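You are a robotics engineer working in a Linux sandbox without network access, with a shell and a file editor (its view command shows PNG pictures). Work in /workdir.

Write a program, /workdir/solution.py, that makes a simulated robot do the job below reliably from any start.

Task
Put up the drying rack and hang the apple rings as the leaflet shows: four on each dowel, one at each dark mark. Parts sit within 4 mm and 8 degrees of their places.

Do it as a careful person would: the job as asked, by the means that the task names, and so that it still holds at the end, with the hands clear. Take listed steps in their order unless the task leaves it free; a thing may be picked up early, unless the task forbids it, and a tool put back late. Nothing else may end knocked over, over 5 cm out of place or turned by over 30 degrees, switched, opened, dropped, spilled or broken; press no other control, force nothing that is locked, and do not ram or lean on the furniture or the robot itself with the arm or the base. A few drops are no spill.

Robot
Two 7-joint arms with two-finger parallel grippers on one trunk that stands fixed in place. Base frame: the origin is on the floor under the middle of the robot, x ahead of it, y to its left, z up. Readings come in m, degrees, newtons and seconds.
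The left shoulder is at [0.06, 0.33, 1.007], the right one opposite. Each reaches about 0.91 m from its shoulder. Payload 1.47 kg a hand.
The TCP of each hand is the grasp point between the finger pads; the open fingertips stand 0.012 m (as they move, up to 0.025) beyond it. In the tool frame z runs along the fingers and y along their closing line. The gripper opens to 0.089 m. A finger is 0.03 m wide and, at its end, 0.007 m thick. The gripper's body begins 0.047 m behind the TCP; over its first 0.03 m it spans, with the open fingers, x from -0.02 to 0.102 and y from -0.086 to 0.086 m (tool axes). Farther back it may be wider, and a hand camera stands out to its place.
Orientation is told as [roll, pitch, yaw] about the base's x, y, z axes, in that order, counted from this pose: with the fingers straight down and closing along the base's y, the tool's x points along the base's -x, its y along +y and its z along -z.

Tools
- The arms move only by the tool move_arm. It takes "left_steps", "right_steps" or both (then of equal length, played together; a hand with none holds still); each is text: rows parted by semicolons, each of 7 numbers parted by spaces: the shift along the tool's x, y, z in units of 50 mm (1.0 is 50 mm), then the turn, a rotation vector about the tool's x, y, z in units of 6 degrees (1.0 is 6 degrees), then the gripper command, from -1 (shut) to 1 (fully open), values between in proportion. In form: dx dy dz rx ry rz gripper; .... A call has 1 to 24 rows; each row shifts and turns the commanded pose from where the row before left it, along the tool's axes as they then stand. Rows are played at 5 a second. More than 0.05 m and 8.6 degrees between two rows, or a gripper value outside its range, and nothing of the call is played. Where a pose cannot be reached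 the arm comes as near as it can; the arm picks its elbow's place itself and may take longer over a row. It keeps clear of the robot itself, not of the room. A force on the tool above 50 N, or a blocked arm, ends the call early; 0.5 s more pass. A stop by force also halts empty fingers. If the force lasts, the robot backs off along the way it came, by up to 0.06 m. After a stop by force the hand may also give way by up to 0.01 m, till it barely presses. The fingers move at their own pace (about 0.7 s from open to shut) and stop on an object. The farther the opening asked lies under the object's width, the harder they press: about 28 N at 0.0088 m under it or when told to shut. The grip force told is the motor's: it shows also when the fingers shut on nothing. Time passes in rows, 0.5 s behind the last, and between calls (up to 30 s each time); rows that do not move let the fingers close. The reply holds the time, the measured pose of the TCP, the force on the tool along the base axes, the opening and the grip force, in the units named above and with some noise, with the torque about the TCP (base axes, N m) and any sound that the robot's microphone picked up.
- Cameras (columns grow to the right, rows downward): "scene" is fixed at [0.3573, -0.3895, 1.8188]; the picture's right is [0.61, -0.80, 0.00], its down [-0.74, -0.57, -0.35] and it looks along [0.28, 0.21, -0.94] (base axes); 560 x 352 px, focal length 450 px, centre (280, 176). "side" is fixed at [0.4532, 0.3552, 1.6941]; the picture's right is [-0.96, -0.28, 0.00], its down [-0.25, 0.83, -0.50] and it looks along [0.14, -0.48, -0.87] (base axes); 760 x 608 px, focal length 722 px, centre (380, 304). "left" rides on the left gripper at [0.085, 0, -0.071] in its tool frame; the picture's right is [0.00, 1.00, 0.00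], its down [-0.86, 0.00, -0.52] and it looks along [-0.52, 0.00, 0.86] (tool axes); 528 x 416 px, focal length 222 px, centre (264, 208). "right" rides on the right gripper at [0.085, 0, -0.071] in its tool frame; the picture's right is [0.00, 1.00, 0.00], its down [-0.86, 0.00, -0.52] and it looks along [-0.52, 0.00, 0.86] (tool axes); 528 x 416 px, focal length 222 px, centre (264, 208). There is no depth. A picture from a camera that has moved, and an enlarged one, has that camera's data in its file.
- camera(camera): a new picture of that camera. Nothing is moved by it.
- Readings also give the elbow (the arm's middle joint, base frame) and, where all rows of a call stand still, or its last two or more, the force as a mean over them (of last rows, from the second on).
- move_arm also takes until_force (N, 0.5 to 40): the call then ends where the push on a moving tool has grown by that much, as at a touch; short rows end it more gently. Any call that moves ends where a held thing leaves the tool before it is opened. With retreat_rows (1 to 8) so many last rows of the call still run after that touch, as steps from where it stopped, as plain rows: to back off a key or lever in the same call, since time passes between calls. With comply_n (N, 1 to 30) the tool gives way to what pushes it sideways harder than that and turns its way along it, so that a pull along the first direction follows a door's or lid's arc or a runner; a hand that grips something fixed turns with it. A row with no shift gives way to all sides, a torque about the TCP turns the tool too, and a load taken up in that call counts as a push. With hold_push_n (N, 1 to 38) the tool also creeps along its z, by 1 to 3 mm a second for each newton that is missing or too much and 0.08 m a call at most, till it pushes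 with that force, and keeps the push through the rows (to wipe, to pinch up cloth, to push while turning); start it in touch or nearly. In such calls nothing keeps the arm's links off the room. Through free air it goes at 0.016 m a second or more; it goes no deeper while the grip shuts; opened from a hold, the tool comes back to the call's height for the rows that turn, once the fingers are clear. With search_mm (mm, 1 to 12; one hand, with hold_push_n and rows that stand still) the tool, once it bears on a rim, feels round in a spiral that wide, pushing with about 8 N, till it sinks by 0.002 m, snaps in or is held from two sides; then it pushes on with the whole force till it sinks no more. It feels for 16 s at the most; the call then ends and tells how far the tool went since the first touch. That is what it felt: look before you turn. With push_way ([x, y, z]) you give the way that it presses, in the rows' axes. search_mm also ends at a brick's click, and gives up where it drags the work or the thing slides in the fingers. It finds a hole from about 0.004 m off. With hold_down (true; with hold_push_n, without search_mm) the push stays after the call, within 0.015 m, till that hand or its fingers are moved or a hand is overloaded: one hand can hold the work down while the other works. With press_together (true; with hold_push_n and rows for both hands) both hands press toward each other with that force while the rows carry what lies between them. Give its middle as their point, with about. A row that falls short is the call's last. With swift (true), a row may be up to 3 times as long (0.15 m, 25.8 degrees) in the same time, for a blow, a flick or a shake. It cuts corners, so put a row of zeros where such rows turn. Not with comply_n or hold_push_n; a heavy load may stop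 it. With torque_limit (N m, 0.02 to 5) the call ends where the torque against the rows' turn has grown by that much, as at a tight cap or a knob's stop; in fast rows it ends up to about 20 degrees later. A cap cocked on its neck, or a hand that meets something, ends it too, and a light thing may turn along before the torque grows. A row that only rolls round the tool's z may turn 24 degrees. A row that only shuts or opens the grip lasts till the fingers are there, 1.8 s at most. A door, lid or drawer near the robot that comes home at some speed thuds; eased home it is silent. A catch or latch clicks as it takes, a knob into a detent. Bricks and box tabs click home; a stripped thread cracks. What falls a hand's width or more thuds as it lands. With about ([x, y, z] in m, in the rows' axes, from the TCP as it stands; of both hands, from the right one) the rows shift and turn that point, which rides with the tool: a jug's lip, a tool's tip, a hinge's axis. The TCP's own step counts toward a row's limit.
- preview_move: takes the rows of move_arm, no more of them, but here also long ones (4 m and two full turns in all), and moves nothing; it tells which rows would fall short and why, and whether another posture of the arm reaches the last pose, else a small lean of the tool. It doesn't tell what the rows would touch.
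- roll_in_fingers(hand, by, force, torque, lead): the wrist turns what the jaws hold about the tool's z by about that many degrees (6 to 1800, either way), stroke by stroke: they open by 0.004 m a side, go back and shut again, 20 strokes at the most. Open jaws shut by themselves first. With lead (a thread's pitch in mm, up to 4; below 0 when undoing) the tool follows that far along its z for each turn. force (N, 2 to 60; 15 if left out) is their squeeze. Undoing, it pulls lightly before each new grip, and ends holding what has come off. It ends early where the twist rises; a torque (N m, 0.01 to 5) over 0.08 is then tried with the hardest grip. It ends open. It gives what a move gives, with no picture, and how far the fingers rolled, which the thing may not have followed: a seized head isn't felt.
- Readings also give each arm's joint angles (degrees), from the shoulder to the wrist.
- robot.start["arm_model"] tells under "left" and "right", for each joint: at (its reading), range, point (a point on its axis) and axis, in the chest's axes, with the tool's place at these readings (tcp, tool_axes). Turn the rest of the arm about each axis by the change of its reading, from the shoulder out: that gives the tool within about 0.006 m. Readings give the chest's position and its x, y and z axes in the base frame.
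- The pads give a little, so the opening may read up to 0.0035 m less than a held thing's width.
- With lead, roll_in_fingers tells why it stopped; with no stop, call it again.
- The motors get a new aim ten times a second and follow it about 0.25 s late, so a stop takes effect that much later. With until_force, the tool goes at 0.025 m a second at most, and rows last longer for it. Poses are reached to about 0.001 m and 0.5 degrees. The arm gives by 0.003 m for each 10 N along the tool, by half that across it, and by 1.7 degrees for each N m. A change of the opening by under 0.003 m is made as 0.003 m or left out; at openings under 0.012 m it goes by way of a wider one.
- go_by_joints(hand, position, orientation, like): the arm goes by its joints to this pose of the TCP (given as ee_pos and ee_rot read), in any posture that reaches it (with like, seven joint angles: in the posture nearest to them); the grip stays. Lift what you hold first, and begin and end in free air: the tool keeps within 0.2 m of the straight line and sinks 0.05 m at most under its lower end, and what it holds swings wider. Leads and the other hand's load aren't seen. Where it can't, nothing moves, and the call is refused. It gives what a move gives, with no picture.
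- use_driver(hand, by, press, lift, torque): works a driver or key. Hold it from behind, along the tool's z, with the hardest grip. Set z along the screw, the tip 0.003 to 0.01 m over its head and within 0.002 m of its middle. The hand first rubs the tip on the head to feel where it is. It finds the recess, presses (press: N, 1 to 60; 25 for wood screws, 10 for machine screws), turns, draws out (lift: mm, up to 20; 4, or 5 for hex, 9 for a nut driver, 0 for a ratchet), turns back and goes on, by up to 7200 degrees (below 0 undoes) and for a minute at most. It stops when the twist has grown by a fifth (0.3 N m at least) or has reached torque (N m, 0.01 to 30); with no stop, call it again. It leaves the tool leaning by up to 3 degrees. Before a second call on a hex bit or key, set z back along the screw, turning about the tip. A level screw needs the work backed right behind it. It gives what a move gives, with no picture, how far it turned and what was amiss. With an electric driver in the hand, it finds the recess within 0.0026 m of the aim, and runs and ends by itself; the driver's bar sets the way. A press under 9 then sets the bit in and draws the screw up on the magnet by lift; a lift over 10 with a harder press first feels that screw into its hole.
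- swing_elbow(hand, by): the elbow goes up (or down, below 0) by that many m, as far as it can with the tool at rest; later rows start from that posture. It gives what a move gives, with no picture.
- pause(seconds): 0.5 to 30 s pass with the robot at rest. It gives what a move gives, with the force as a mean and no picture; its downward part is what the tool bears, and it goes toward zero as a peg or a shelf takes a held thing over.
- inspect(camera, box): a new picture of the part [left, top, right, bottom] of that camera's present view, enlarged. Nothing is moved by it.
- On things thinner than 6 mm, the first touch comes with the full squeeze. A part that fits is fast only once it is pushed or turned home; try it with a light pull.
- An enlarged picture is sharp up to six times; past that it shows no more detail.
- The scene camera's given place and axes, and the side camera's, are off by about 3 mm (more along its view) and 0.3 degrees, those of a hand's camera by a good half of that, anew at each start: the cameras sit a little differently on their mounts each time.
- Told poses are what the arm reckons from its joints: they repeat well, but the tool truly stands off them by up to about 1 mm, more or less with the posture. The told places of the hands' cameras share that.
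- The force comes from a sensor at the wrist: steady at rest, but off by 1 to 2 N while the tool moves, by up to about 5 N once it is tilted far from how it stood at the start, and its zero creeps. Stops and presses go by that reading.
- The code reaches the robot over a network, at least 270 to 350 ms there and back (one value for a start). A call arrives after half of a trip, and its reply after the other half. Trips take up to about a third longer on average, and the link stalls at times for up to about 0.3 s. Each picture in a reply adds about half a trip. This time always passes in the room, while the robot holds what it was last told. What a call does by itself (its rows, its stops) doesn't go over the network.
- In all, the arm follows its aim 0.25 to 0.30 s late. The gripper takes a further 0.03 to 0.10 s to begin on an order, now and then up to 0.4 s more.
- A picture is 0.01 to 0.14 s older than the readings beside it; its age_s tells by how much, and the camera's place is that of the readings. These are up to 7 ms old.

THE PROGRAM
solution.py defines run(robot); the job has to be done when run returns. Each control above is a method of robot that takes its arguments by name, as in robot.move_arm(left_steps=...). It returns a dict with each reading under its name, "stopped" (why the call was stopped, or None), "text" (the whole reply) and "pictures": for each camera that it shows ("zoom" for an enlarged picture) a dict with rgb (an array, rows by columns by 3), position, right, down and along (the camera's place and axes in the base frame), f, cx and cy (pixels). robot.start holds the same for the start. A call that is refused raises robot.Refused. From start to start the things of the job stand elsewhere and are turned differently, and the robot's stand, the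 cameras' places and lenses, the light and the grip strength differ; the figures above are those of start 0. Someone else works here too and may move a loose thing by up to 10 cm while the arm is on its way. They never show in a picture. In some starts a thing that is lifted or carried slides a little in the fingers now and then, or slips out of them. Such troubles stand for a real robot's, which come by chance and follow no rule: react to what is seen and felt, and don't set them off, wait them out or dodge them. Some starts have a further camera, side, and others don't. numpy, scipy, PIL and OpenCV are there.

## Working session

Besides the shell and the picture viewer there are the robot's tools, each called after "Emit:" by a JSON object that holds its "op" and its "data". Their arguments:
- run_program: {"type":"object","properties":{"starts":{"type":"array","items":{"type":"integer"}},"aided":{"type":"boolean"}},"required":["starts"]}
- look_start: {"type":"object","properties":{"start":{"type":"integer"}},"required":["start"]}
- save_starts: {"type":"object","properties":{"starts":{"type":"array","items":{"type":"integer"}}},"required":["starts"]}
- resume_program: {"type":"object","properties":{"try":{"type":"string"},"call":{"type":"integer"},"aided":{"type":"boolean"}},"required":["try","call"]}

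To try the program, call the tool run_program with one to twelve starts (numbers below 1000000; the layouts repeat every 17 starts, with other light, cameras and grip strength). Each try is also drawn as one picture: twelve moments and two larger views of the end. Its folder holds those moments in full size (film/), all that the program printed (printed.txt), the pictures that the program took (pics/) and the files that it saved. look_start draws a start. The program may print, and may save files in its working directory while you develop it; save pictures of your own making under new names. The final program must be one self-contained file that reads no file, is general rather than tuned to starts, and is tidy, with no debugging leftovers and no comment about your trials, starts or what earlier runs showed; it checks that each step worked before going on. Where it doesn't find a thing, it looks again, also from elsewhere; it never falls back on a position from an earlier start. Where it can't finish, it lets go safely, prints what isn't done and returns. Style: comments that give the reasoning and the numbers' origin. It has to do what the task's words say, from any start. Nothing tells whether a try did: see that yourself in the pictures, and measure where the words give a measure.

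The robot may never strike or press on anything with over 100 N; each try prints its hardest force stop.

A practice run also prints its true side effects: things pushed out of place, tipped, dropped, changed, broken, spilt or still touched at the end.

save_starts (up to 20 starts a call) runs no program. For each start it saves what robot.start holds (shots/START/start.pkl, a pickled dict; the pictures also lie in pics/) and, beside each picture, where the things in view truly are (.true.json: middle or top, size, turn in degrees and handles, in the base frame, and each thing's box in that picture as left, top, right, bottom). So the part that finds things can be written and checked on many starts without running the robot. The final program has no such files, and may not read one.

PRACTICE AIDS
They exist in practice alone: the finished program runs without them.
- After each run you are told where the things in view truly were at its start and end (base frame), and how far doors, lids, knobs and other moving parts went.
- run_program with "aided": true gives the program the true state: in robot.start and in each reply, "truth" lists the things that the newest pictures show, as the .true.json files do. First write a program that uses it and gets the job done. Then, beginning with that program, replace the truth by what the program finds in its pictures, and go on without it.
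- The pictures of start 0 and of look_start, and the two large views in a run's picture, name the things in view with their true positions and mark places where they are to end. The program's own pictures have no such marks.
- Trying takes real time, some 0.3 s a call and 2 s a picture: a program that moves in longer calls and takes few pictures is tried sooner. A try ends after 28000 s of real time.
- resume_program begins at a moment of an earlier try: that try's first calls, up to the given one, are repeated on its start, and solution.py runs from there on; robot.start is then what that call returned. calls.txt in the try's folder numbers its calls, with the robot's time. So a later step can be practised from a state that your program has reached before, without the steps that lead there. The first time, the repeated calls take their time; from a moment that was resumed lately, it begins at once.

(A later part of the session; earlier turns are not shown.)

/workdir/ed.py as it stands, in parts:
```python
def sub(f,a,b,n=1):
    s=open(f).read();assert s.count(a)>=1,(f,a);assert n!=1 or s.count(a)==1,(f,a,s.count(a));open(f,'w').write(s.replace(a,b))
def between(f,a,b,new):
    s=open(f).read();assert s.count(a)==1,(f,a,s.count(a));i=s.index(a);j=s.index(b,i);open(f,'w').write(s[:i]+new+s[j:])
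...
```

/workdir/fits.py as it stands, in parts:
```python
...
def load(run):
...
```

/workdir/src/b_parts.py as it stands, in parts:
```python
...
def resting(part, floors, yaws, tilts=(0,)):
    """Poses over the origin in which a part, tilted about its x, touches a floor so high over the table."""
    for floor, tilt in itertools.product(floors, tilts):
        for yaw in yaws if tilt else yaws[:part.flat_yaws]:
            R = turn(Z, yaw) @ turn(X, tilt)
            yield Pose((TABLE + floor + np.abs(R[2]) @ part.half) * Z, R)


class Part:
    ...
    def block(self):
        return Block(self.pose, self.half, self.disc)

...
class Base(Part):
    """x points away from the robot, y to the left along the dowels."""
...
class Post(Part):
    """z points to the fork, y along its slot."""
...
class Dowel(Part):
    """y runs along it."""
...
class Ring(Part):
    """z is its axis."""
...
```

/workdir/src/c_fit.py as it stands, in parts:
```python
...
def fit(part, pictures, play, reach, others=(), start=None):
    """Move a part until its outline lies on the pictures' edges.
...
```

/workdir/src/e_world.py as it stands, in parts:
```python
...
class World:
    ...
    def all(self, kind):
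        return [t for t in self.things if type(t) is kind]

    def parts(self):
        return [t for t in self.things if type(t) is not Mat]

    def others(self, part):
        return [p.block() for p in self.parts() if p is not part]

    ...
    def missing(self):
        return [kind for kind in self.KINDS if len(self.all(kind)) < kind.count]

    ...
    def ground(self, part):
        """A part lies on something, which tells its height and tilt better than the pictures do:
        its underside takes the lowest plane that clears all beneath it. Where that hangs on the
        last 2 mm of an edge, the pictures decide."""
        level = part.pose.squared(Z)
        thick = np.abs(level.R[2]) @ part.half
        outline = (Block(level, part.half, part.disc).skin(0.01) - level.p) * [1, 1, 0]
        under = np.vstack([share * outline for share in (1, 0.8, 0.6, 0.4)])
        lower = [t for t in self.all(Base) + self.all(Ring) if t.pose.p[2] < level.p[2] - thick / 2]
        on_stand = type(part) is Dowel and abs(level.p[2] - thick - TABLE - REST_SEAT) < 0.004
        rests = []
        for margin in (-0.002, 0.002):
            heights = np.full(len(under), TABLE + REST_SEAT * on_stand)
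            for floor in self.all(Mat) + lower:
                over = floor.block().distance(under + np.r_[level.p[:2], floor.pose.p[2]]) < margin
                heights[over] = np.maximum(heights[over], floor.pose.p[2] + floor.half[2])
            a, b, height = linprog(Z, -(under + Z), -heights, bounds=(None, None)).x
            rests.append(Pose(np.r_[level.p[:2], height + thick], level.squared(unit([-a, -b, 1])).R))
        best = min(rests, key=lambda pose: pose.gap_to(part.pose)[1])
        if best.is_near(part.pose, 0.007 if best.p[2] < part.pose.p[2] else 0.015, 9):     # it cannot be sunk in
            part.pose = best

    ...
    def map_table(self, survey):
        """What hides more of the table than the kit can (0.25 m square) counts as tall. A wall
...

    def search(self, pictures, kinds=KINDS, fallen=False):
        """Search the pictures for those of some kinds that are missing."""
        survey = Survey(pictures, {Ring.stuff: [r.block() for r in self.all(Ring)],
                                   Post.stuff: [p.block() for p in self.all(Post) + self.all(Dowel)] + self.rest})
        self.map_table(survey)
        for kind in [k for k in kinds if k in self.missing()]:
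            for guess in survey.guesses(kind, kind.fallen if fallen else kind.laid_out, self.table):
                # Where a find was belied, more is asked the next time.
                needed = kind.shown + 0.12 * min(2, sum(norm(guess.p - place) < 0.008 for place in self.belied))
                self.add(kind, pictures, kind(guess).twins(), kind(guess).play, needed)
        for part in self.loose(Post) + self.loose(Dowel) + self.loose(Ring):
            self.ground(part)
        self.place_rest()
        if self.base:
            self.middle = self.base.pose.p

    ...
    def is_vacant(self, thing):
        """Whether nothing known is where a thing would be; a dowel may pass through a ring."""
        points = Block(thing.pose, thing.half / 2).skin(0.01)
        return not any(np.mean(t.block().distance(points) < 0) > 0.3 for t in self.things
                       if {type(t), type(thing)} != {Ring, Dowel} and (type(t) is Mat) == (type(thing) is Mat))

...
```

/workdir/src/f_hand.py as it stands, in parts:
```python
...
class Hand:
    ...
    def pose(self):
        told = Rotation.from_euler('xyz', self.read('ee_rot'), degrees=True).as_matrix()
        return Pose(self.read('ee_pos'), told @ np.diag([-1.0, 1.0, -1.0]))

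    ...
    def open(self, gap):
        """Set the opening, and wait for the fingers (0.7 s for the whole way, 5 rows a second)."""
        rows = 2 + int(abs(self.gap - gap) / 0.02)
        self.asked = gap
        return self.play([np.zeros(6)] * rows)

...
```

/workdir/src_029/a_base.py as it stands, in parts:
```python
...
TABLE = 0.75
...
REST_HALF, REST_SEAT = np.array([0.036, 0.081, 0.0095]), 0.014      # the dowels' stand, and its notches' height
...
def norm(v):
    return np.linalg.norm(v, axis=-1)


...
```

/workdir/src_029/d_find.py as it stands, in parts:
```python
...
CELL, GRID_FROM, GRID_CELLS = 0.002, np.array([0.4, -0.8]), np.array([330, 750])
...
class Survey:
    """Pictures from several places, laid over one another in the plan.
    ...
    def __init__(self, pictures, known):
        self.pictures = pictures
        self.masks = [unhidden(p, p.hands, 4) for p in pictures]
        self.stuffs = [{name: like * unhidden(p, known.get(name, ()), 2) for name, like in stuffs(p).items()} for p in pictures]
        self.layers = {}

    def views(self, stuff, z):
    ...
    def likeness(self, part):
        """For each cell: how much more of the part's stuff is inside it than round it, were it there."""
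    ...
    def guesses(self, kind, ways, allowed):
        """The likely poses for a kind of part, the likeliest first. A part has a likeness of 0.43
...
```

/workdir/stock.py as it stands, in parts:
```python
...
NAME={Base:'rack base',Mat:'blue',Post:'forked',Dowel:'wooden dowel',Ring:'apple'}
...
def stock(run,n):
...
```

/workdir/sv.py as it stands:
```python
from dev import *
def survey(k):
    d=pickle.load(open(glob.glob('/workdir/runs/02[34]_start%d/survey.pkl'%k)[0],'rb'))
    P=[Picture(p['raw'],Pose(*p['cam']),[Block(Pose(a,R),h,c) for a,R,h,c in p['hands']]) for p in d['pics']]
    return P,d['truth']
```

```bash
cd /workdir && cat src/z_dev.py inj/z_inject.py && cat mock.py mockall.sh dl.sh wd.py d6.py lk.py stock.py ed.py
```

```text
# ---- development instrumentation
import pickle as _pk, sys as _sys, traceback as _tb
_T={'n':0, 'job':None, 'log':[], 'stock':[], 'calls':0}
def _say(*a):
    j=_T['job'];print('%5.0f'%(j.left.readings['time'] if j else 0),*a)
def _mm(v): return '['+' '.join('%.1f'%x for x in np.atleast_1d(v)*1000)+']'
def _dg(v): return '['+' '.join('%.1f'%x for x in np.atleast_1d(v))+']'
_KIND={'Base':'rack base','Post':'forked','Dowel':'wooden dowel','Ring':'apple ring','Mat':'blue'}
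_note=Hand.note
def _n(self,reply):
    for l in reply.get('text','').split('\n'):
        if any(k in l for k in ('short by','leant','thud','sound','heard','blocked','left the tool','keeps clear','itself')): _say('!',self.name,l[:200])
    return _note(self,reply)
Hand.note=_n
_pic=Hand.picture
def _p(self,raw,reply):
    p=_pic(self,raw,reply);p.raw=raw;p.hand=self.name;p.truth=reply.get('truth');return p
Hand.picture=_p
def _strip(p): return dict(hand=p.hand,eye=p.eye,told=np.array(p.raw['position']),axes=p.axes,f=p.f,cx=p.raw['cx'],cy=p.raw['cy'],hands=[(b.pose.p,b.pose.R,b.half,b.disc) for b in p.hands])
def _truth(kind,p,pictures):
    tr=[t for q in pictures for t in (q.truth or []) if _KIND[kind] in t['name'] and 'centre' in t]
    return min(tr,key=lambda t:norm(t['centre']-p)) if tr else None
_fit=fit
def fit(*a,**k):
    r=_fit(*a,**k)
    if _T.get('best') is None or r[1]>_T['best'][1]: _T['best']=r
    return r
def _logged(name):
    f=getattr(World,name)
    def g(self,part,pictures,*a,**k):
        before=part.pose;_T['best']=None
        ok=f(self,part,pictures,*a,**k)
        who=_sys._getframe(1);who=(who.f_back if who.f_code.co_name in('measure_grip','measure_base','measure_hung_ring') else who).f_code.co_name
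        if who=='confirm' or _T['best'] is None: return ok
        pose,support,count=_T['best'];kind=type(part).__name__;t=_truth(kind,pose.p,pictures)
        ax=2 if kind in('Ring','Post') else 1
        _say('  m%d'%_T['n'],who,name[0],kind,'ok' if ok else 'FAIL','%.2f'%support,count,'moved',_mm(pose.p-before.p),'%.1f'%before.gap_to(pose)[1],*(('err',_mm(pose.p-t['centre']),'true',t['yaw'],t['tilt']) if t else ()),'axis',_dg(np.degrees(np.arcsin(np.clip(pose.R[:,ax],-1,1)))))
        _T['log'].append(dict(n=_T['n'],who=who,kind=kind,before=(before.p,before.R),after=(pose.p,pose.R),play=a[0 if name=='measure' else 1],support=support,truth=t,others=[(b.pose.p,b.pose.R,b.half,b.disc) for b in self.others(part)],pics=[_strip(p) for p in pictures]))
        _T['n']+=1
        return ok
    setattr(World,name,g)
_logged('measure');_logged('seek')
def _things(w): return [(type(p).__name__,p.pose.p,p.pose.R,p.carried) for p in w.things]
_ts=World.search
def _t(self,pictures,*a,**k):
    old={id(t):t.pose for t in self.things};keep=list(self.things)
    _T['stock'].append(dict(things=_things(self),pics=[_strip(p) for p in pictures],truth=[t for p in pictures for t in p.truth or []],bare=self.bare.copy()))
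    _ts(self,pictures,*a,**k)
    _say('  stock',len(_T['stock'])-1,len(pictures),'missing',[k.__name__ for k in self.missing()],'gone',[(type(t).__name__,_mm(t.pose.p)) for t in keep if t not in self.things])
    for t in self.things:
        kind=type(t).__name__;tr=_truth(kind,t.pose.p,pictures)
        if (len(keep)>1 and (id(t) not in old or old[id(t)].gap_to(t.pose)[0]>.003)) or (tr and norm(t.pose.p-tr['centre'])>.004):
            _say('    thing',kind,'new' if id(t) not in old else 'old',_mm(t.pose.p),'z',_dg(t.pose.R[:,2]),*(('err',_mm(t.pose.p-tr['centre']),tr['yaw'],tr['tilt']) if tr else ()))
World.search=_t
_fg=World.forget
def _f2(self,*parts):
    _say('  forget',*[(type(t).__name__,_mm(t.pose.p)) for t in parts],_sys._getframe(1).f_code.co_name);_fg(self,*parts)
World.forget=_f2
_sr=World.search_rack
def _sr2(self,picture):
    keep=list(self.things);_sr(self,picture);_say('  rack found',*[(type(t).__name__,_mm(t.pose.p)) for t in self.things if t not in keep])
World.search_rack=_sr2
_bf=best_fit
def best_fit(part,pictures,*a):
    r=_bf(part,pictures,*a)
    if type(part) is Tip:
        _say('  m%d'%_T['n'],'tip %.2f'%r[1],r[2],'moved',_mm(r[0].p-part.pose.p))
        _T['log'].append(dict(n=_T['n'],who='tip',kind='Tip',before=(part.pose.p,part.pose.R),after=(r[0].p,r[0].R),support=r[1],others=[],pics=[_strip(p) for p in pictures]));_T['n']+=1
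    return r
_fd=Hand.feel_down
def _fd2(self):
    p=self.pose;_fd(self);_say('  felt',_mm(self.pose.p-p.p),self.readings['stopped'])
Hand.feel_down=_fd2
def _trace(cls,name):
    f=getattr(cls,name)
    def g(self,*a,**k):
        _say('>',name,*[getattr(x,'name',round(x,4) if isinstance(x,(int,float)) else type(x).__name__) for x in a])
        return f(self,*a,**k)
    setattr(cls,name,g)
for _f in 'set_post insert take_dowel take_ring thread lay shift_dowel lift_dowel survey recover move_hung_ring fetch set_down true_row look_over_rack finish'.split():
    if hasattr(Job,_f): _trace(Job,_f)
_ti=Trouble.__init__
def _tr(self,*a):
    _ti(self,*a);_say('TROUBLE',*a,'@',*[f.name for f in _tb.extract_stack() if len(f.name)>3 and f.name[0] not in '_<'][-4:])
Trouble.__init__=_tr
def _at(self,action,*arguments,times=1):
    def act(*a):
        try: action(*a)
        except Trouble: raise
        except Exception: print('EXC Error',_tb.format_exc()[-900:]);raise
    return _at0(self,act,*arguments,times=times)
_at0=Job.attempt;Job.attempt=_at
_sw=Hand.go_high
def _s(self,goal,then):
    r=_sw(self,goal,then)
    if not r: _say('  swing failed',self.name,_mm(goal.p),_dg(self.joints))
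    return r
Hand.go_high=_s
_sw2=Hand.swing
def _s2(self,pose,joints,splits=2):
    r=_sw2(self,pose,joints,splits)
    if not r or splits<2 or np.abs(self.joints-joints).max()>8: _say('  hop',self.name,r,_dg(joints.round()),_dg((self.joints-joints).round()))
    return r
Hand.swing=_s2
_grasp=Hand.grasp
def _g(self,*a):
    r=_grasp(self,*a);_say('  grasp',r,self.gap,self.read('grasp_force'),'J',_dg(self.joints.round()));return r
Hand.grasp=_g
_mv=Hand.move
def _mv2(self,*stops,pace=0.04,guard=None):
    f0=np.array(self.read('ft_force'));p0=self.pose
    r=_mv(self,*stops,pace=pace,guard=guard)
    if guard: _say('  guarded',r,'went',_mm(self.pose.p-p0.p),'left',_mm(stops[-1].p-self.pose.p),'dF',_dg(np.array(self.read('ft_force'))-f0),'T',_dg(100*np.array(self.read('torque'))),*(() if r else ('J',_dg(self.joints.round()))))
    return r
Hand.move=_mv2
_cal=Hand.calibrate
def _c(self):
    r=_cal(self);_say('  calibrate',self.name,r,_mm(self.mount.p));return r
Hand.calibrate=_c
_ro=Job.rings_off
def _ro2(self,row,share):
    r=_ro(self,row,share);bed=self.world.base.bed(row);R=self.world.rings_on(self.world.dowel_in(row))
    _say('  errors',row,_mm(self.shift_of(row)),_mm([bed.local(x.pose.p)[1]-m for x,m in zip(R,MARKS)]),_dg([angle_between(pointing(x.pose.R[:,2],Y),bed.R[:,1]) for x in R]),len(r));return r
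Job.rings_off=_ro2
def _report(robot,job):
    T=[t for c in ('scene','left','right') for t in robot.camera(camera=c).get('truth',[]) if 'centre' in t]
    T=list({(t['name'],tuple(t['centre'])):t for t in T}.values())
    b=[t for t in T if 'rack base' in t['name']]
    if not b: return
    B=Pose(b[0]['centre'],turn(Z,b[0]['yaw']+90))
    for k in ('forked','wooden','apple'):
        print('END',k,*['%s y%d t%d'%(_mm(B.local(np.array(t['centre']))).replace('.0',''),(t['yaw']-b[0]['yaw']+45)%90-45,t['tilt']) for t in sorted(T,key=lambda t:(round(B.local(np.array(t['centre']))[0],1),t['centre'][1])) if k in t['name'] and t.get('yaw') is not None])
_init=Job.__init__
def _i(self,robot):
    _init(self,robot);_T['job']=self
Job.__init__=_i
_run=run
def run(robot):
    import io,contextlib
    buf=io.StringIO()
    with contextlib.redirect_stdout(buf):
        try:
            if '_inject' in globals(): _inject(robot)
            _run(robot)
        except Exception: print('EXC',_tb.format_exc()[-900:])
        _say('finished')
        if 'truth' in robot.start: _report(robot,_T['job'])
    open('log.txt','w').write(buf.getvalue());_pk.dump(_T['log'],open('fits.pkl','wb'));_pk.dump(_T['stock'],open('stock.pkl','wb'))
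    print('\n'.join(l[:120] for l in buf.getvalue().split('\n') if 'TROUBLE' in l or 'Error' in l or 'not done' in l)[-300:])

def _inject(robot):
    g=np.random.default_rng(int(abs(robot.start['pictures']['left']['position'][1])*1e5)+int(robot.start['pictures']['left']['rgb'].sum()%1000))
    plan={('Post',int(g.integers(4))):g.uniform(.015,.25),('Ring',int(g.integers(8))):g.uniform(.03,.45),('Ring',int(g.integers(8))):g.uniform(.03,.45),('Dowel',int(g.integers(2))):g.uniform(.03,.3)}
    at_station=int(g.integers(1,8)) if g.random()<.6 else -1
    _say('PLAN',plan,at_station)
    count=collections.Counter();left={}
    grasp,play,swing,take,release=Hand.grasp,Hand.play,Hand.swing,Job.take_ring,Hand.release
    def drop(h):
        left.pop(h.name,None);asked=h.asked;_say('DROP',type(h.held).__name__,_mm(h.held.pose.p),'base',_mm(h.world.base.pose.local(h.held.pose.p)))
        h.asked=h.gap+.008;play(h,[np.zeros(6)]*4);h.asked=asked
        return play(h,[np.zeros(6)]*4)
    def g2(h,part,width=None):
        ok=grasp(h,part,width)
        if ok and _sys._getframe(1).f_code.co_name=='pick':
            k=type(part).__name__
            if (k,count[k]) in plan: left[h.name]=plan[k,count[k]]
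            count[k]+=1
        return ok
    def p2(h,rows,**k):
        if h.name in left and h.load and not k:
            d=np.cumsum([norm(r[:3])*.05 for r in rows])
            if d[-1]>left[h.name]:
                play(h,rows[:int(np.argmax(d>left[h.name]))+1]);return dict(drop(h),stopped='the held thing left the tool')
            left[h.name]-=d[-1]
        return play(h,rows,**k)
    def s2(h,pose,*a):
        d=norm(h.pose.p-pose.p);ok=swing(h,pose,*a)
        if h.name in left and h.load:
            left[h.name]-=d
            if left[h.name]<0: h.check(dict(drop(h),stopped='the held thing left the tool'))
        return ok
    def t2(j,hand,mark):
        count['take']+=1
        if count['take']-1==at_station: drop(hand.other)
        return take(j,hand,mark)
    def r2(h,gap):
        left.pop(h.name,None);return release(h,gap)
    Hand.grasp,Hand.play,Hand.swing,Job.take_ring,Hand.release=g2,p2,s2,t2,r2
import sys,pickle,json,glob,time,traceback,os
exec(''.join(open(f).read() for f in sorted(glob.glob('/workdir/src/[a-z]_*.py')) if 'inject' not in f))
NOISE=float(os.environ.get('NOISE',0));rng=np.random.default_rng(int(os.environ.get('SEED',0)))
class Fake:
    class Refused(Exception): pass
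    def __init__(s,k):
        s.start=pickle.load(open('shots/%d/start.pkl'%k,'rb'));s.st={k:v for k,v in s.start.items() if k not in('pictures','arm_model')}
        s.arm={n:Arm(s.start,n) for n in('left','right')};s.q={n:np.array(s.start[n+'_joint angles']) for n in s.arm};s.rng={n:[] for n in s.arm};s.calls=0
        s.pose={n:s.arm[n].forward(s.q[n])[0] for n in s.arm};s.width={};s.k=k
    def reply(s,stopped=None):
        s.calls+=1;s.st['time']+=.9
        for n in s.arm:
            P=s.pose[n];s.st[n+'_ee_pos']=P.p.tolist();s.st[n+'_ee_rot']=Rotation.from_matrix(P.R@np.diag([-1.,1,-1])).as_euler('xyz',degrees=True).tolist()
            s.st[n+'_joint angles']=s.q[n].tolist();s.st[n+'_elbow']=s.arm[n].forward(s.q[n])[1][3].tolist();s.rng[n].append(s.q[n])
        return dict(s.st,text='',stopped=stopped)
    def move_arm(s,left_steps=None,right_steps=None,**k):
        for n,t in(('left',left_steps),('right',right_steps)):
            if t:
                rows=[[float(v) for v in r.split()] for r in t.split(';')];assert len(rows)<=24
                for r in rows:
                    assert norm(np.array(r[:3]))<=1 and norm(np.array(r[3:6]))*6<=8.6,r
                    s.pose[n]=s.pose[n]*Pose(np.array(r[:3])*.05,turn_by(np.array(r[3:6])*6));q=s.arm[n].solve(s.pose[n],s.q[n]);s.st['time']+=.2
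                    if q is None: _say('MOCK: out of reach',n,s.pose[n].p,s.q[n].round())
                    else: s.q[n]=q
                    h=_T['job'].hand_on(1 if n=='left' else -1)
                    if k.get('until_force') and type(h.held) in (Post,Ring):
                        z=(s.pose[n]*h.load[h.held]).p[2]-h.held.half[2]
                        if z<(.7555 if norm(s.pose[n].p-h.world.middle)<.17 else .751): return s.reply('the force on the tool changed by as much as was asked')
                s.st[n+'_finger_gap']=max((r[6]+1)*.0444,s.width.get(n,0));s.st[n+'_grasp_force']=5
        return s.reply()
    def swing_elbow(s,hand,by):
        A=s.arm[hand];q=s.q[hand]
        for i in range(200):
            t,p,a=A.forward(q);J=np.vstack([np.cross(a,t.p-p).T,a.T]);n=np.linalg.svd(J)[2][-1]
            c=[A.solve(s.pose[hand],q+d*n) for d in(2,-2)];c=[x for x in c if x is not None]
            b=max(c,key=lambda x:A.forward(x)[1][3][2])
            if A.forward(b)[1][3][2]<=p[3][2]+1e-5:break
            q=b
        s.q[hand]=q;_say('swung',q.round());return s.reply()
    def go_by_joints(s,hand,position,orientation,like):
        s.q[hand]=np.array(like);s.pose[hand]=s.arm[hand].forward(s.q[hand])[0];s.st['time']+=3;return s.reply()
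Hand.look=lambda s,p=None:None
Hand.calibrate=lambda s:True
World.in_sight=lambda *a:True
Job.sight_tip=lambda *a:True
def jiggle(part,play):
    d=rng.normal(size=6)*np.array(play)*.3*NOISE;part.pose=part.pose*Pose(d[:3],turn_by(d[3:]));return True
World.measure=lambda s,part,pics,play,*a,**k:jiggle(part,np.minimum(play,[.002]*3+[4]*3)*(.2 if type(part) in(Base,Dowel) else 1))
World.seek=lambda s,part,pics,g,play,*a,**k:jiggle(part,np.minimum(play,[.002]*3+[4]*3))
def stock(s,pictures,kinds=None,fallen=False):
    if s.things: return
    w=pickle.load(open('pics/world%d.pkl'%_T['job'].robot.k,'rb'))
    s.things=[globals()[n](Pose(p,R)) for n,p,R in w['things']];s.rest=[Block(Pose(p,R),h) for p,R,h in w['rest']];s.tall,s.table=w['tall'],w['table'];s.middle=s.base.pose.p
    if os.environ.get('FALL'):
        g=np.random.default_rng(_T['job'].robot.k+100*int(os.environ['FALL']))
        for side in SIDES:
            p=sorted(s.all(Post),key=lambda p:-side*p.pose.p[1])[g.integers(2)];p0=p.pose.p
            for _ in range(200):
                a=g.uniform(-180,180);R=turn(Z,a)@turn(Y,90)@turn(Z,90*g.integers(2));p.pose=Pose(np.r_[p0[:2]+g.normal(size=2)*.015+.05*R[:2,2],.759],R);P=p.block().skin(.005)
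                if P[:,0].min()>.495 and min(b.distance(P).min() for b in s.others(p)+s.rest+[m.block() for m in s.all(Mat)])>.003: break
            else: p.pose=Pose(p0)
            _say('FELL',side,_mm(p.pose.p),round(a))
        _T['job'].work_on_row=lambda *a:setattr(_T['job'],'checked',True)
World.search=stock;World.drop_moved=World.search_rack=lambda *a:None
_g0,_r0=Hand.grasp,Hand.release
def g(s,part,width=None):
    s.robot.width[s.name]=(width or part.width)-(.002 if type(part) is Ring else 0);return _g0(s,part,width)
def r(s,gap):
    s.robot.width[s.name]=0;return _r0(s,gap)
Hand.grasp,Hand.release=g,r
_lw=Hand.go_low
def lw(s,goal,then,pace):
    z=max(s.pose.p[2],goal.p[2]);n=len(s.robot.rng[s.name]);w=_lw(s,goal,then,pace)
    if s.load: _say('   low_way',type(s.held).__name__,None if not w else 'rise %d'%max(0,1e3*(max(s.arm.forward(q)[0].p[2] for q in s.robot.rng[s.name][n:])-z)))
    return w
Hand.go_low=lw
_ch=Hand.choose
def ch(s,options,gap,load=None):
    t=time.time();o=_ch(s,options,gap,load);who=sys._getframe(1).f_code.co_name
    if who=='onward': return o
    if who=='threading' and sys._getframe(2).f_code.co_name=='onward': return o
    if o:
        a,b=s.room(o[1],gap,o.part,load);_say('   choose cost %.1f room %.1f height %.1f cpu %.1f'%(o[0],a.min()*1e3,b.min()*1e3,time.time()-t),who)
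    else: _say('   choose NONE',who,'cpu %.1f'%(time.time()-t))
    return o
Hand.choose=ch
def main():
    import io,contextlib
    for k in map(int,sys.argv[1:]):
        robot=Fake(k);buf=io.StringIO();t=time.time();msg='ok';_T['once']=set()
        with contextlib.redirect_stdout(buf):
            try: _run(robot)
            except Exception: msg=traceback.format_exc()[-900:]
        L=buf.getvalue();open('pics/mock%d.txt'%k,'w').write(L)
        print(k,'cpu %.0f sim %.0f calls %d'%(time.time()-t,robot.st['time'],robot.calls),'swingfail',L.count('swing failed'),'rise',sorted(int(l.split()[-1]) for l in L.split('\n') if 'rise' in l and not l.endswith(' 0')),'noway',sum('low_way' in l and 'None' in l for l in L.split('\n')),'MOCK',L.count('MOCK'),'elb',[int(max(abs(robot.arm[n].forward(q)[1][3][1]) for q in robot.rng[n][4:])*1000) for n in robot.arm],'fetch',L.count('> fetch'),msg,*[l[6:] for l in L.split('\n') if 'TROUBLE' in l or 'not done' in l][:3])
if __name__=='__main__': main()
#!/bin/bash
cd /workdir; (timeout 550 python -u ${M:-mock.py} 0 1 2 3 4 5 6 7 8 > pics/m_a.txt 2>&1 & timeout 550 python -u ${M:-mock.py} 9 10 11 12 13 14 15 16 > pics/m_b.txt 2>&1; wait); cat pics/m_a.txt pics/m_b.txt | cut -c1-200 | grep -v "^  " | grep .
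#!/bin/bash
# drops, troubles and finds of a run, in short
grep 'PLAN\|DROP\|TROUBLE\|thing .* new\|rack found (\|forget\|FAIL\|> fetch\|> set_down\|> lift\|> lay\|EXC\|not done\|thud' runs/$1/log.txt | sed 's/ @ .* \([a-z_]* [a-z_]*\)$/ @\1/; s/ axis.*//; s/np.float64//g' | cut -c1-${W:-150} | head -${2:-30}
import sys;ARG=sys.argv[1:];sys.argv=['x']
exec(open('/workdir/mock.py').read().replace("if __name__=='__main__': main()",""))
np.set_printoptions(precision=3,suppress=True,linewidth=170)
def job_at(run,n):
    """a mock job with the world as it was before search n"""
    k=int(run.split('start')[1])%17;robot=Fake(k);job=Job(robot);w=job.world;w.search([])
    S=pickle.load(open('runs/%s/stock.pkl'%run,'rb'))[n]
    w.things=[globals()[a](Pose(p,R)) for a,p,R,c in S['things']];w.middle=w.base.pose.p
    for h in job.hands:
        robot.q[h.name]=h.postures(h.home)[0][1];robot.pose[h.name]=h.arm.forward(robot.q[h.name])[0]
    job.left.note(robot.reply())
    return job,S
exec(open('wd.py').read())
job,S=job_at('030_start81',5);w=job.world
d=min(w.loose(Dowel),key=lambda d:d.pose.p[2]);w.forget(*[x for x in w.things if x.pose.p[2]>.85]);print(d.pose.p,d.pose.R[:,1],w.base.pose.local(d.pose.p))
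for hand in job.hands:
  for deep in (.028,.0115):
    for roll,sunk in itertools.product((0,10,20,30),(.002,.0005)):
        g=job.end_grip(d.pose,hand.side,deep,roll,sunk);a,b=hand.room(from_above(g),d.opening,d)
        way=job.dowel_way(hand,g.inverse()*d.pose,1)
        print(hand.name,deep,roll,sunk,a,b,len(hand.postures(*from_above(g))),[len(hand.postures(*from_above(g),*way[:i])) for i in (1,3,5)])
from stock import *
run,n=sys.argv[1],int(sys.argv[2]);kind=globals()[sys.argv[3]];c=np.array(eval(sys.argv[4]))
w,P,T=stock(run,n);w.place_rest()
S=Survey(P,{Ring.stuff:[r.block() for r in w.all(Ring)],Post.stuff:[p.block() for p in w.all(Post)+w.all(Dowel)]+w.rest});w.map_table(S)
cell=np.rint((c[:2]-GRID_FROM)/CELL).astype(int);print('table',w.table[tuple(cell)])
for ways in (kind.laid_out,kind.fallen):
    best=max(((S.likeness(kind(g))[cell[0]-3:cell[0]+4,cell[1]-3:cell[1]+4].max(),g.p[2],g.R[:,2].round(2).tolist()) for g in resting(kind,*ways)));print(best)
    for g in S.guesses(kind,ways,w.table):
        f=max((fit(kind(t),P,kind(g).play,.005,w.others(None)) for t in kind(g).twins()),key=lambda f:f[1]);print('  ',(g.p*1e3).round(),g.R[:,2].round(2),'%.2f'%f[1],f[2],w.is_vacant(kind(f[0])),(f[0].p*1e3).round())
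ims=[]
for p,s in zip(P,S.stuffs):
    if p.shows(c[None])[0]:
        u,v=p.pixel(c[None])[0].astype(int);cut=lambda a:cv2.resize(np.pad(a,((50,50),(50,50),(0,0)))[v:v+100,u:u+100],None,fx=2,fy=2)
        ims.append(np.vstack([cut(p.rgb.clip(0,255).astype(np.uint8)),cut((np.dstack([s['dark wood'],s['light wood'],s['apple']])*255).astype(np.uint8))]))
sheet(ims[:7],7,'pics/f.png',1)
from dev import *
import os
NAME={Base:'rack base',Mat:'blue',Post:'forked',Dowel:'wooden dowel',Ring:'apple'}
_J={}
def files(run):
    if run not in _J: _J[run]={f:json.load(open(f)) for f in glob.glob('runs/%s/pics/*.json'%run) if not f.endswith('true.json')}
    return _J[run]
def pic(run,p,after=''):
    c=sorted(f for f,d in files(run).items() if abs(d['f']-p['f'])<.06 and norm(np.array(d['position'])-p['told'])<1.5e-4 and abs(d['cx']-p['cx'])+abs(d['cy']-p['cy'])<.2 and f>after)
    P=Picture(raw(c[0].replace('.json','.png')),Pose(p['eye'],p['axes'].T),[Block(Pose(a,R),h,d) for a,R,h,d in p['hands']]);P.file=c[0];return P
def stock(run,n):
    S=pickle.load(open('runs/%s/stock.pkl'%run,'rb'));after='';prev=[]
    for s in S[:n+1]:
        same=prev and len(s['pics'])>=len(prev) and all(norm(a['eye']-b['eye'])==0 for a,b in zip(prev,s['pics']))
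        if not same: P=[]
        for p in s['pics'][len(P):]:
            P.append(pic(run,p,after));after=P[-1].file
        prev=s['pics']
    w=World();w.bare=s['bare'].copy()
    for k,p,R,c in s['things']:
        t=globals()[k](Pose(p,R));t.carried=c;w.things.append(t)
    if w.base: w.middle=w.base.pose.p
    T=list({(t['name'],tuple(t['centre'])):t for t in s['truth'] if 'centre' in t}.values())
    return w,P,T
def crops(P,c,half=60,k=2.5,items=()):
    ims=[];c=np.array(c)
    for p in P:
        if p.shows(c[None])[0]:
            u,v=p.pixel(c[None])[0].astype(int);im=draw(p,items,(),k);h=int(half*k);u,v=int(u*k),int(v*k)
            ims.append(np.pad(im,((h,h),(h,h),(0,0)))[v:v+2*h,u:u+2*h])
    return ims
def sub(f,a,b,n=1):
    s=open(f).read();assert s.count(a)>=1,(f,a);assert n!=1 or s.count(a)==1,(f,a,s.count(a));open(f,'w').write(s.replace(a,b))
def between(f,a,b,new):
    s=open(f).read();assert s.count(a)==1,(f,a,s.count(a));i=s.index(a);j=s.index(b,i);open(f,'w').write(s[:i]+new+s[j:])
A,B,C,D,W,H,J,DEV=['src/%s.py'%n for n in 'a_base b_parts c_fit d_find e_world f_hand g_job z_dev'.split()]
```

```bash
cd /workdir; cp -r src src_030; cat s2all.sh s2.py dev.py; ls runs | sed 's/_start.*//' | uniq -c | tail -12; ls runs/030_start77 | head -20; du -sh runs
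```

```text
#!/bin/bash
cd /workdir;(python s2.py 0 1 2 3 4 5 6 7 8 > pics/s_a.txt 2>&1 & python s2.py 9 10 11 12 13 14 15 16 > pics/s_b.txt 2>&1; wait); cat pics/s_a.txt pics/s_b.txt | grep -v "missing \[\] 1 \[\]" | cut -c1-260
from sv import *
NAME={Base:'rack base',Mat:'blue',Post:'forked',Dowel:'wooden dowel',Ring:'apple'}
E={}
for k in map(int,sys.argv[1:]):
    P,T=survey(k);w=World();t0=time.time();w.search(P[:2],[Base]);b0=w.base and w.base.pose.p;w.drop_moved(P);w.search(P);n0=list(w.things);w.drop_moved(P);bad=[('DROP',type(x).__name__,x.pose.p,[fit(x,[q],x.play,.005,w.others(x))[1:] for q in P if norm(q.eye-x.pose.p)<.43]) for x in n0 if x not in w.things];w.things=n0
    for p in w.things:
        kind=type(p);q=p.pose;t=min([t for t in T if NAME[kind] in t['name']],key=lambda t:norm(t['centre']-q.p));m=90 if kind==Mat else 180
        dy=(heading_of(q.R[:,0])-t['yaw']-90+m/2)%m-m/2 if kind!=Ring else np.degrees(np.arccos(min(1,abs(q.R[2,2]))))-t['tilt']
        e=np.r_[1e3*(q.p-t['centre']),dy];E.setdefault(kind.__name__,[]).append(e)
        E.setdefault('sup'+kind.__name__,[]).append([fit(p,P,p.play,.005,w.others(p))[1]])
        if kind==Post:
            f=[fit(Post(g),P,p.play,.005,w.others(p))[1] for g in p.twins()];E.setdefault('margin',[]).append([f[0],f[0]-f[1]])
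        if norm(e[:3])>3.5 or abs(dy)>(6 if kind==Post else 3): bad.append((kind.__name__,e.round(1).tolist(),t['tilt']))
    print(k,'%.0fs'%(time.time()-t0),'base first',b0 is not None,'missing',[x.__name__ for x in w.missing()],len(w.rest),bad)
    np.save('pics/tall%d.npy'%k,w.tall);pickle.dump(dict(things=[(type(p).__name__,p.pose.p,p.pose.R) for p in w.things],rest=[(b.pose.p,b.pose.R,b.half) for b in w.rest],tall=w.tall,table=w.table),open('pics/world%d.pkl'%k,'wb'))
for n,e in E.items(): print(n,'mean',np.mean(e,0),'sd',np.std(e,0),'max',np.abs(e).max(0),'min',np.min(e,0))
import json,glob,pickle,sys,time
from PIL import Image
exec(''.join(open(f).read() for f in sorted(glob.glob('/workdir/src/[a-e]_*.py'))))
from tools import sheet
def raw(p):
    d=json.load(open(p.replace('.png','.json')));d['rgb']=np.array(Image.open(p).convert('RGB'));return d
def toolpose(d):
    s,c=np.array([.52,.86])/np.hypot(.52,.86);al,dn=np.array(d['along']),np.array(d['down'])
    R=frame(c*al-s*dn,-s*al-c*dn);return Pose(np.array(d['position'])-R@[.085,0,-.071],R)
def draw(pic,items,others=(),k=1):
    im=np.clip(pic.rgb,0,255).astype(np.uint8)
    if k!=1: im=cv2.resize(im,None,fx=k,fy=k,interpolation=cv2.INTER_CUBIC)
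    for part,pose,col in items:
        P,N=pic.outline(part,pose,others)
        for u in (pic.pixel(P)+.5)*k-.5: cv2.circle(im,tuple(int(v) for v in u*16),16,col,-1,cv2.LINE_AA,4)
    return im
np.set_printoptions(precision=2,suppress=True,linewidth=160)
      2 019
      1 020
     10 021
      1 022
      9 023
      8 024
      6 025
      1 026
      1 027
     10 028
     10 029
      8 030
calls.txt
film
film.png
fits.pkl
log.txt
pics
printed.txt
solution.py
stock.pkl
2.6G	runs
```

```bash
cd /workdir && python - <<'E'
from ed import *
sub(D,"""        self.layers = {}
""","""        for like in self.stuffs if known[Base.stuff] else ():
            like[Post.stuff] += like[Base.stuff]        # beside the base, that is light wood in the shade
        self.layers = {}
""")
sub(W,"""        survey = Survey(pictures, {Ring.stuff: [r.block() for r in self.all(Ring)],
                                   Post.stuff: [p.block() for p in self.all(Post) + self.all(Dowel)] + self.rest})
""","""        survey = self.survey_of(pictures)
""")
sub(W,"""    def search(self, pictures, kinds=KINDS, fallen=False):
""","""    def survey_of(self, pictures):
        known = collections.defaultdict(list, {Dowel.stuff: list(self.rest)})
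        for part in self.parts():
            known[part.stuff].append(part.block())
        return Survey(pictures, known)

    def search(self, pictures, kinds=KINDS, fallen=False):
""")
sub(D,"known.get(name, ())","known[name]")
E
cat > s5.py <<'E'
# first full search of logged runs: all found? likeness of true and false peaks
from stock import *
OLD=os.environ.get('OLD')
def peaks(S,kind,ways,allowed):
    ways=list(resting(kind,*ways));best=np.max([S.likeness(kind(w))*allowed for w in ways],0)
    return [(best[tuple(c)],GRID_FROM+CELL*c) for c in np.argwhere((best>.2)&(best==cv2.dilate(best,np.ones((9,9)))))]
for run in sys.argv[1:]:
    run=os.path.basename(run)
    w,P,T=stock(run,1);t0=time.time()
    S=w.survey_of(P);w.map_table(S);out=[]
    for kind in (Post,Dowel):
        tr=[np.array(t['centre'][:2]) for t in T if NAME[kind] in t['name']]
        pk=peaks(S,kind,kind.laid_out,w.table);good=[v for v,p in pk if min(norm(p-t) for t in tr)<.012];false=[(round(float(v),2),p.round(2).tolist()) for v,p in pk if min(norm(p-t) for t in tr)>.012]
        out.append('%s true %.2f false %s'%(kind.__name__,sorted(good)[::-1][:kind.count][-1],max(false,default=0)))
    w.search(P);bad=[]
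    for p in w.things:
        t=min([t for t in T if NAME[type(p)] in t['name']],key=lambda t:norm(t['centre']-p.pose.p))
        if norm(t['centre']-p.pose.p)>.004: bad.append((type(p).__name__,(1e3*(p.pose.p-t['centre'])).round().tolist()))
    print(run,*out,'missing',[k.__name__ for k in w.missing()],bad)
E
R=$(ls -d runs/02[89]_* runs/030_*); (python s5.py $(echo "$R" | head -14) > pics/s_a.txt 2>&1 & python s5.py $(echo "$R" | tail -14) > pics/s_b.txt 2>&1; wait); cat pics/s_a.txt pics/s_b.txt | cut -c1-170
```

```text
028_start57 Post true 0.54 false (0.27, [0.57, -0.21]) Dowel true 0.58 false (0.43, [0.53, -0.2]) missing [] []
028_start58 Post true 0.53 false (0.28, [0.59, -0.24]) Dowel true 0.60 false (0.49, [0.61, -0.09]) missing [] []
028_start59 Post true 0.53 false (0.25, [0.57, -0.12]) Dowel true 0.59 false (0.52, [0.58, -0.09]) missing [] []
028_start60 Post true 0.52 false (0.23, [0.58, -0.01]) Dowel true 0.59 false (0.43, [0.56, -0.16]) missing [] []
028_start61 Post true 0.50 false (0.27, [0.57, -0.07]) Dowel true 0.58 false (0.46, [0.58, -0.21]) missing [] []
028_start62 Post true 0.50 false (0.24, [0.58, -0.1]) Dowel true 0.53 false (0.38, [0.54, -0.09]) missing [] []
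028_start63 Post true 0.53 false (0.26, [0.59, -0.24]) Dowel true 0.62 false (0.37, [0.57, -0.19]) missing [] []
028_start64 Post true 0.52 false (0.23, [0.58, -0.1]) Dowel true 0.60 false (0.45, [0.54, 0.04]) missing [] []
028_start65 Post true 0.50 false (0.27, [0.6, 0.08]) Dowel true 0.60 false (0.49, [0.6, 0.07]) missing [] []
028_start66 Post true 0.50 false (0.27, [0.58, -0.23]) Dowel true 0.59 false (0.36, [0.56, -0.17]) missing [] []
029_start67 Post true 0.47 false (0.27, [0.88, -0.24]) Dowel true 0.60 false (0.35, [0.57, -0.15]) missing [] []
029_start68 Post true 0.54 false (0.24, [0.57, -0.2]) Dowel true 0.59 false (0.47, [0.6, -0.05]) missing [] []
029_start69 Post true 0.45 false (0.29, [0.87, -0.2]) Dowel true 0.62 false (0.52, [0.58, -0.15]) missing [] []
029_start70 Post true 0.49 false (0.23, [0.56, -0.12]) Dowel true 0.59 false (0.43, [0.55, 0.08]) missing [] []
029_start71 Post true 0.52 false (0.28, [0.59, -0.18]) Dowel true 0.61 false (0.47, [0.56, -0.03]) missing [] [('Ring', [-5.0, 3.0, 1.0])]
029_start72 Post true 0.49 false (0.23, [0.59, 0.04]) Dowel true 0.64 false (0.47, [0.55, 0.05]) missing [] []
029_start73 Post true 0.50 false (0.23, [0.6, -0.01]) Dowel true 0.55 false (0.45, [0.6, -0.01]) missing [] []
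029_start74 Post true 0.55 false (0.28, [0.57, -0.21]) Dowel true 0.57 false (0.39, [0.53, -0.22]) missing [] []
029_start75 Post true 0.52 false (0.26, [0.59, -0.24]) Dowel true 0.56 false (0.48, [0.61, -0.09]) missing [] []
029_start76 Post true 0.52 false (0.26, [0.57, -0.12]) Dowel true 0.59 false (0.52, [0.57, -0.11]) missing [] [('Dowel', [-1.0, 1.0, 5.0])]
030_start77 Post true 0.51 false (0.23, [0.58, -0.01]) Dowel true 0.62 false (0.35, [0.79, -0.04]) missing [] []
030_start78 Post true 0.50 false (0.26, [0.57, -0.07]) Dowel true 0.62 false (0.47, [0.58, -0.2]) missing [] []
030_start79 Post true 0.49 false (0.24, [0.58, -0.1]) Dowel true 0.49 false (0.43, [0.6, 0.04]) missing [] []
030_start80 Post true 0.52 false (0.25, [0.59, -0.22]) Dowel true 0.61 false (0.41, [0.55, -0.21]) missing [] []
030_start81 Post true 0.53 false (0.24, [0.58, -0.1]) Dowel true 0.57 false (0.43, [0.54, 0.04]) missing [] []
030_start82 Post true 0.49 false (0.25, [0.6, 0.08]) Dowel true 0.55 false (0.44, [0.61, -0.05]) missing [] []
030_start83 Post true 0.49 false (0.27, [0.58, -0.23]) Dowel true 0.61 false (0.38, [0.56, -0.18]) missing [] []
030_start84 Post true 0.48 false (0.27, [0.88, -0.24]) Dowel true 0.59 false (0.48, [0.6, -0.11]) missing [] []
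```

```bash
cd /workdir && grep -h "thing" runs/029_start76/log.txt runs/029_start71/log.txt | head; grep -h "look_closely.*Dowel" runs/029_start76/log.txt | cut -c1-160; cat > d7.py <<'E'
from stock import *
run=sys.argv[1];kind=globals()[sys.argv[2]]
w,P,T=stock(run,1)
if kind is not Post: w.search(P,[Post])
S=w.survey_of(P);w.map_table(S)
print([ (t['centre'],t['yaw']) for t in T if NAME[kind] in t['name']])
for g in S.guesses(kind,kind.laid_out,w.table):
    f=fit(kind(g),P,kind(g).play,.005,w.others(None));print('  ',(g.p*1e3).round(),g.R[:,1].round(2),'%.2f'%f[1],f[2],w.is_vacant(kind(f[0])),(f[0].p*1e3).round(),f[0].R[:,1].round(3))
E
python d7.py 029_start76 Dowel; python lk.py 030_start77 3 Post "[0.7,0,0.79]" 2>&1 | head -3; W=130 ./dl.sh 030_start77 12
```

```text
   35     thing Dowel new [585.1 -43.2 772.8] z [-0.0 -0.0 1.0] err [-0.9 0.8 4.8] -101.0 11
   34     thing Ring new [911.4 -422.1 754.5] z [-0.0 -0.0 1.0] err [-4.6 2.9 0.5] -8.0 0
  194   m17 look_closely s Dowel ok 0.94 111 moved [0.2 -2.2 -5.6] 0.4 err [-0.7 -1.4 -0.8] true -101.0 11 axis [10.5 79.5 0.4]
  462   m53 look_closely s Dowel ok 0.91 107 moved [1.3 1.6 0.5] 0.2 err [-0.2 0.7 0.5] true -101.0 11 axis [10.5 79.5 -0.1]
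[([0.543, -0.036, 0.768], -101.0), ([0.586, -0.044, 0.768], -101.0)]
   [586. -42. 768.] [0.19 0.98 0.  ] 0.57 1182 True [585. -43. 773.] [0.18 0.98 0.01]
   [542. -38. 768.] [0.19 0.98 0.  ] 0.57 1034 True [541. -37. 771.] [0.19 0.98 0.01]
   [596.  14. 768.] [0.19 0.98 0.  ] 0.39 1190 True [596.  19. 774.] [ 0.18  0.98 -0.  ]
   [598.  24. 768.] [0.19 0.98 0.  ] 0.39 1189 True [597.  23. 774.] [0.18 0.98 0.  ]
   [ 530. -100.  768.] [0.19 0.98 0.  ] 0.45 938 True [ 529. -102.  774.] [0.19 0.98 0.02]
Traceback (most recent call last):
  File "/workdir/lk.py", line 4, in <module>
    S=Survey(P,{Ring.stuff:[r.block() for r in w.all(Ring)],Post.stuff:[p.block() for p in w.all(Post)+w.all(Dowel)]+w.rest});w.map_table(S)
```

```bash
cd /workdir && python - <<'E'
from ed import *
sub(W,"abs(level.p[2] - thick - TABLE - REST_SEAT) < 0.004","-0.004 < level.p[2] - thick - TABLE - REST_SEAT < 0.008")
between('lk.py',"S=Survey(P",";w.map_table","S=w.survey_of(P)")
E
grep "stock" runs/030_start77/log.txt | head -8 | cut -c1-100; python - <<'E'
import pickle,numpy as np
S=pickle.load(open('/workdir/runs/030_start77/stock.pkl','rb'))
print({tuple(t['centre']):(t['yaw'],t['tilt']) for t in S[3]['truth'] if 'forked' in t['name']})
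E
```

```text
   14   stock 0 2 missing ['Post', 'Dowel', 'Ring', 'Mat'] gone []
   31   stock 1 8 missing [] gone []
  150   stock 2 8 missing ['Post'] gone []
  154   stock 3 8 missing ['Post'] gone []
  186   stock 4 14 missing ['Post'] gone []
  192   stock 5 14 missing ['Post'] gone []
  223   stock 6 20 missing ['Post'] gone []
  229   stock 7 20 missing ['Post'] gone []
{(0.675, 0.066, 0.798): (-88.0, 0), (0.751, 0.068, 0.798): (-88.0, 0), (0.704, -0.186, 0.794): (-85.0, 0), (0.553, -0.345, 0.793): (-82.0, 0)}
```

```bash
cd /workdir && python lk.py 030_start77 3 Post "[0.704,-0.186,0.794]" 2>&1 | head -14
```

```text
table 1
(np.float32(0.46395275), np.float64(0.793), [0.0, 0.0, 1.0])
   [ 702. -188.  793.] [0. 0. 1.] 0.53 630 True [ 703. -187.  793.]
(np.float32(0.45305037), np.float64(0.796), [0.0, 0.0, 1.0])
   [ 702. -188.  796.] [0. 0. 1.] 0.52 633 True [ 703. -187.  793.]
   [860.  80. 779.] [0.34 0.94 0.  ] 0.27 824 True [862.  82. 785.]
```

View /workdir/pics/f.png

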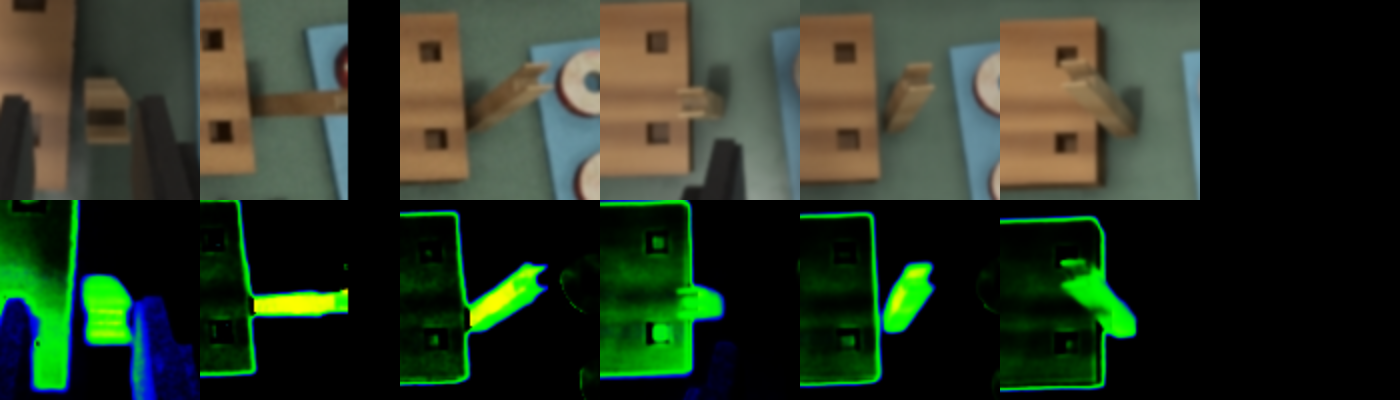

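```bash
cd /workdir && cat fits.py t2.py | head -60; python - <<'E'
import pickle,glob
for f in sorted(glob.glob('/workdir/runs/02[5-9]*/fits.pkl')+glob.glob('/workdir/runs/030*/fits.pkl')):
    for e in pickle.load(open(f,'rb')):
        if e['kind']=='Post' and abs(e['before'][1][2,2])<.95 and e['who']!='insert': print(f.split('/')[3],e['n'],e['who'],'%.2f'%e['support'],e['before'][1][:,2].round(2),e['after'][1][:,2].round(2),e['after'][1][:,1].round(1))
E
```

```text
from dev import *
import os
def load(run):
    L=pickle.load(open('runs/%s/fits.pkl'%run,'rb'));J={}
    for f in glob.glob('runs/%s/pics/*.json'%run):
        if f.endswith('true.json'): continue
        d=json.load(open(f));J[f]=d
    for e in L:
        for p in e['pics']:
            c=[f for f,d in J.items() if abs(d['f']-p['f'])<.06 and norm(np.array(d['position'])-p['told'])<2e-4 and ('cx' not in p or abs(d['cx']-p['cx'])+abs(d['cy']-p['cy'])<.2)]
            p['file']=sorted(c)[0].replace('.json','.png') if c else None
    return L
def pictures(e):
    out=[]
    for p in e['pics']:
        r=raw(p['file']);out.append(Picture(r,Pose(p['eye'],p['axes'].T),[Block(Pose(a,R),h,d) for a,R,h,d in p['hands']]))
    return out
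def part(e): return globals()[e['kind']](Pose(*e['before']))
def others(e): return [Block(Pose(a,R),h,d) for a,R,h,d in e['others']]
def show(e,pose=None):
    P=part(e);return [draw(p,[(P,P.pose,(0,0,255)),(P,pose or Pose(*e['after']),(255,0,0))],others(e)) for p in pictures(e)]
if __name__=='__main__':
    ims=[];cache={}
    for a in sys.argv[1:]:
        run,ns=a.split(':');L=cache.setdefault(run,load(run))
        for n in ns.split(','): ims+=show(L[int(n)])
    sheet(ims,min(3,len(ims)),'pics/f.png',1 if len(ims)<3 else .85)
from dev import *
import fits
g=np.random.default_rng(0)
ok=[];bad=[];fl=[]
for run in ['030_start78','029_start67','029_start70','029_start75','030_start82','028_start64']:
    for e in fits.load(run):
        if e['who']=='find_base_again' and len(ok)<200:
            P=fits.pictures(e);O=[Block(Pose(a,R),h,d) for a,R,h,d in e['others']];b=Pose(*e['before'])
            p,s,c=fit(Base(b),P,e['play'],.004,O);ok.append((round(s,2),round(e['support'],2)))
            d=unit(np.r_[g.normal(size=2),0])*g.uniform(.005,.015) if g.random()<.5 else b.R[:,g.integers(2)]*g.uniform(.005,.015)
            q,s,c=fit(Base(b.shifted(d)),P,e['play'],.004,O)
            if norm(q.p-p.p)>.002: bad.append(round(s,2))
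        if e['who']=='look_closely' and e['kind']=='Post' and e['truth'] and e['truth']['tilt']<5:
            P=fits.pictures(e);O=[Block(Pose(a,R),h,d) for a,R,h,d in e['others']];a=Pose(*e['after'])
            r=[fit(Post(a*Pose([0,0,0],turn(X,f)@turn(Z,z))),P,e['play'],.004,O)[1:] for f,z in((0,0),(180,0),(180,90))]
            fl.append(' '.join('%.2f/%d'%x for x in r))
print(sorted(ok)[:12]);print(sorted(bad)[-12:],len(bad));print(*fl,sep=' | ')
028_start61 10 look_closely 0.93 [ 0.99  0.11 -0.  ] [-0.99 -0.11  0.  ] [-0.1  1.   0. ]
028_start61 11 set_down 0.98 [-0.99 -0.11  0.  ] [-0.99 -0.1   0.05] [-0.1  1.   0. ]
028_start61 14 set_down 0.88 [-0.6   0.45 -0.66] [-0.6   0.46 -0.66] [0.3 0.9 0.4]
028_start61 16 set_down 0.88 [-0.6   0.46 -0.66] [-0.59  0.46 -0.66] [0.3 0.9 0.4]
028_start62 16 look_closely 0.85 [ 0.03 -1.   -0.  ] [-0.02  1.    0.01] [-0.  0. -1.]
028_start62 17 set_down 0.82 [-0.02  1.    0.  ] [-0.01  1.    0.04] [-0.  0. -1.]
028_start62 19 set_down 0.79 [-0.01  1.    0.04] [-0.01  1.    0.04] [-0.  0. -1.]
028_start62 21 set_down 0.83 [-0.02  1.    0.04] [-0.02  1.    0.04] [-0.  0. -1.]
030_start80 16 look_closely 0.75 [ 0.82 -0.57  0.07] [ 0.81 -0.58  0.06] [-0.6 -0.8  0. ]
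030_start80 17 set_down 0.89 [ 0.81 -0.58  0.07] [ 0.82 -0.56  0.05] [-0.6 -0.8  0.1]
030_start84 18 look_closely 0.56 [-0.83 -0.56  0.01] [0.85 0.5  0.18] [ 0.5 -0.8 -0.3]
030_start84 19 look_closely 0.57 [-0.83 -0.56  0.01] [-0.83 -0.55  0.01] [-0.2  0.2 -1. ]
030_start84 26 look_closely 0.69 [-0.83 -0.56  0.01] [0.84 0.52 0.12] [ 0.5 -0.8 -0.3]
030_start84 29 look_closely 0.76 [-0.83 -0.56  0.01] [ 0.83  0.56 -0.02] [ 0.5 -0.8 -0.3]
030_start84 36 look_closely 0.73 [-0.83 -0.56  0.01] [0.83 0.55 0.  ] [ 0.5 -0.8 -0.3]
030_start84 39 look_closely 0.70 [-0.83 -0.56  0.01] [-0.83 -0.56  0.  ] [-0.2  0.3 -0.9]
030_start84 40 set_down 0.90 [-0.83 -0.56  0.01] [-0.84 -0.55 -0.01] [-0.2  0.3 -0.9]
```

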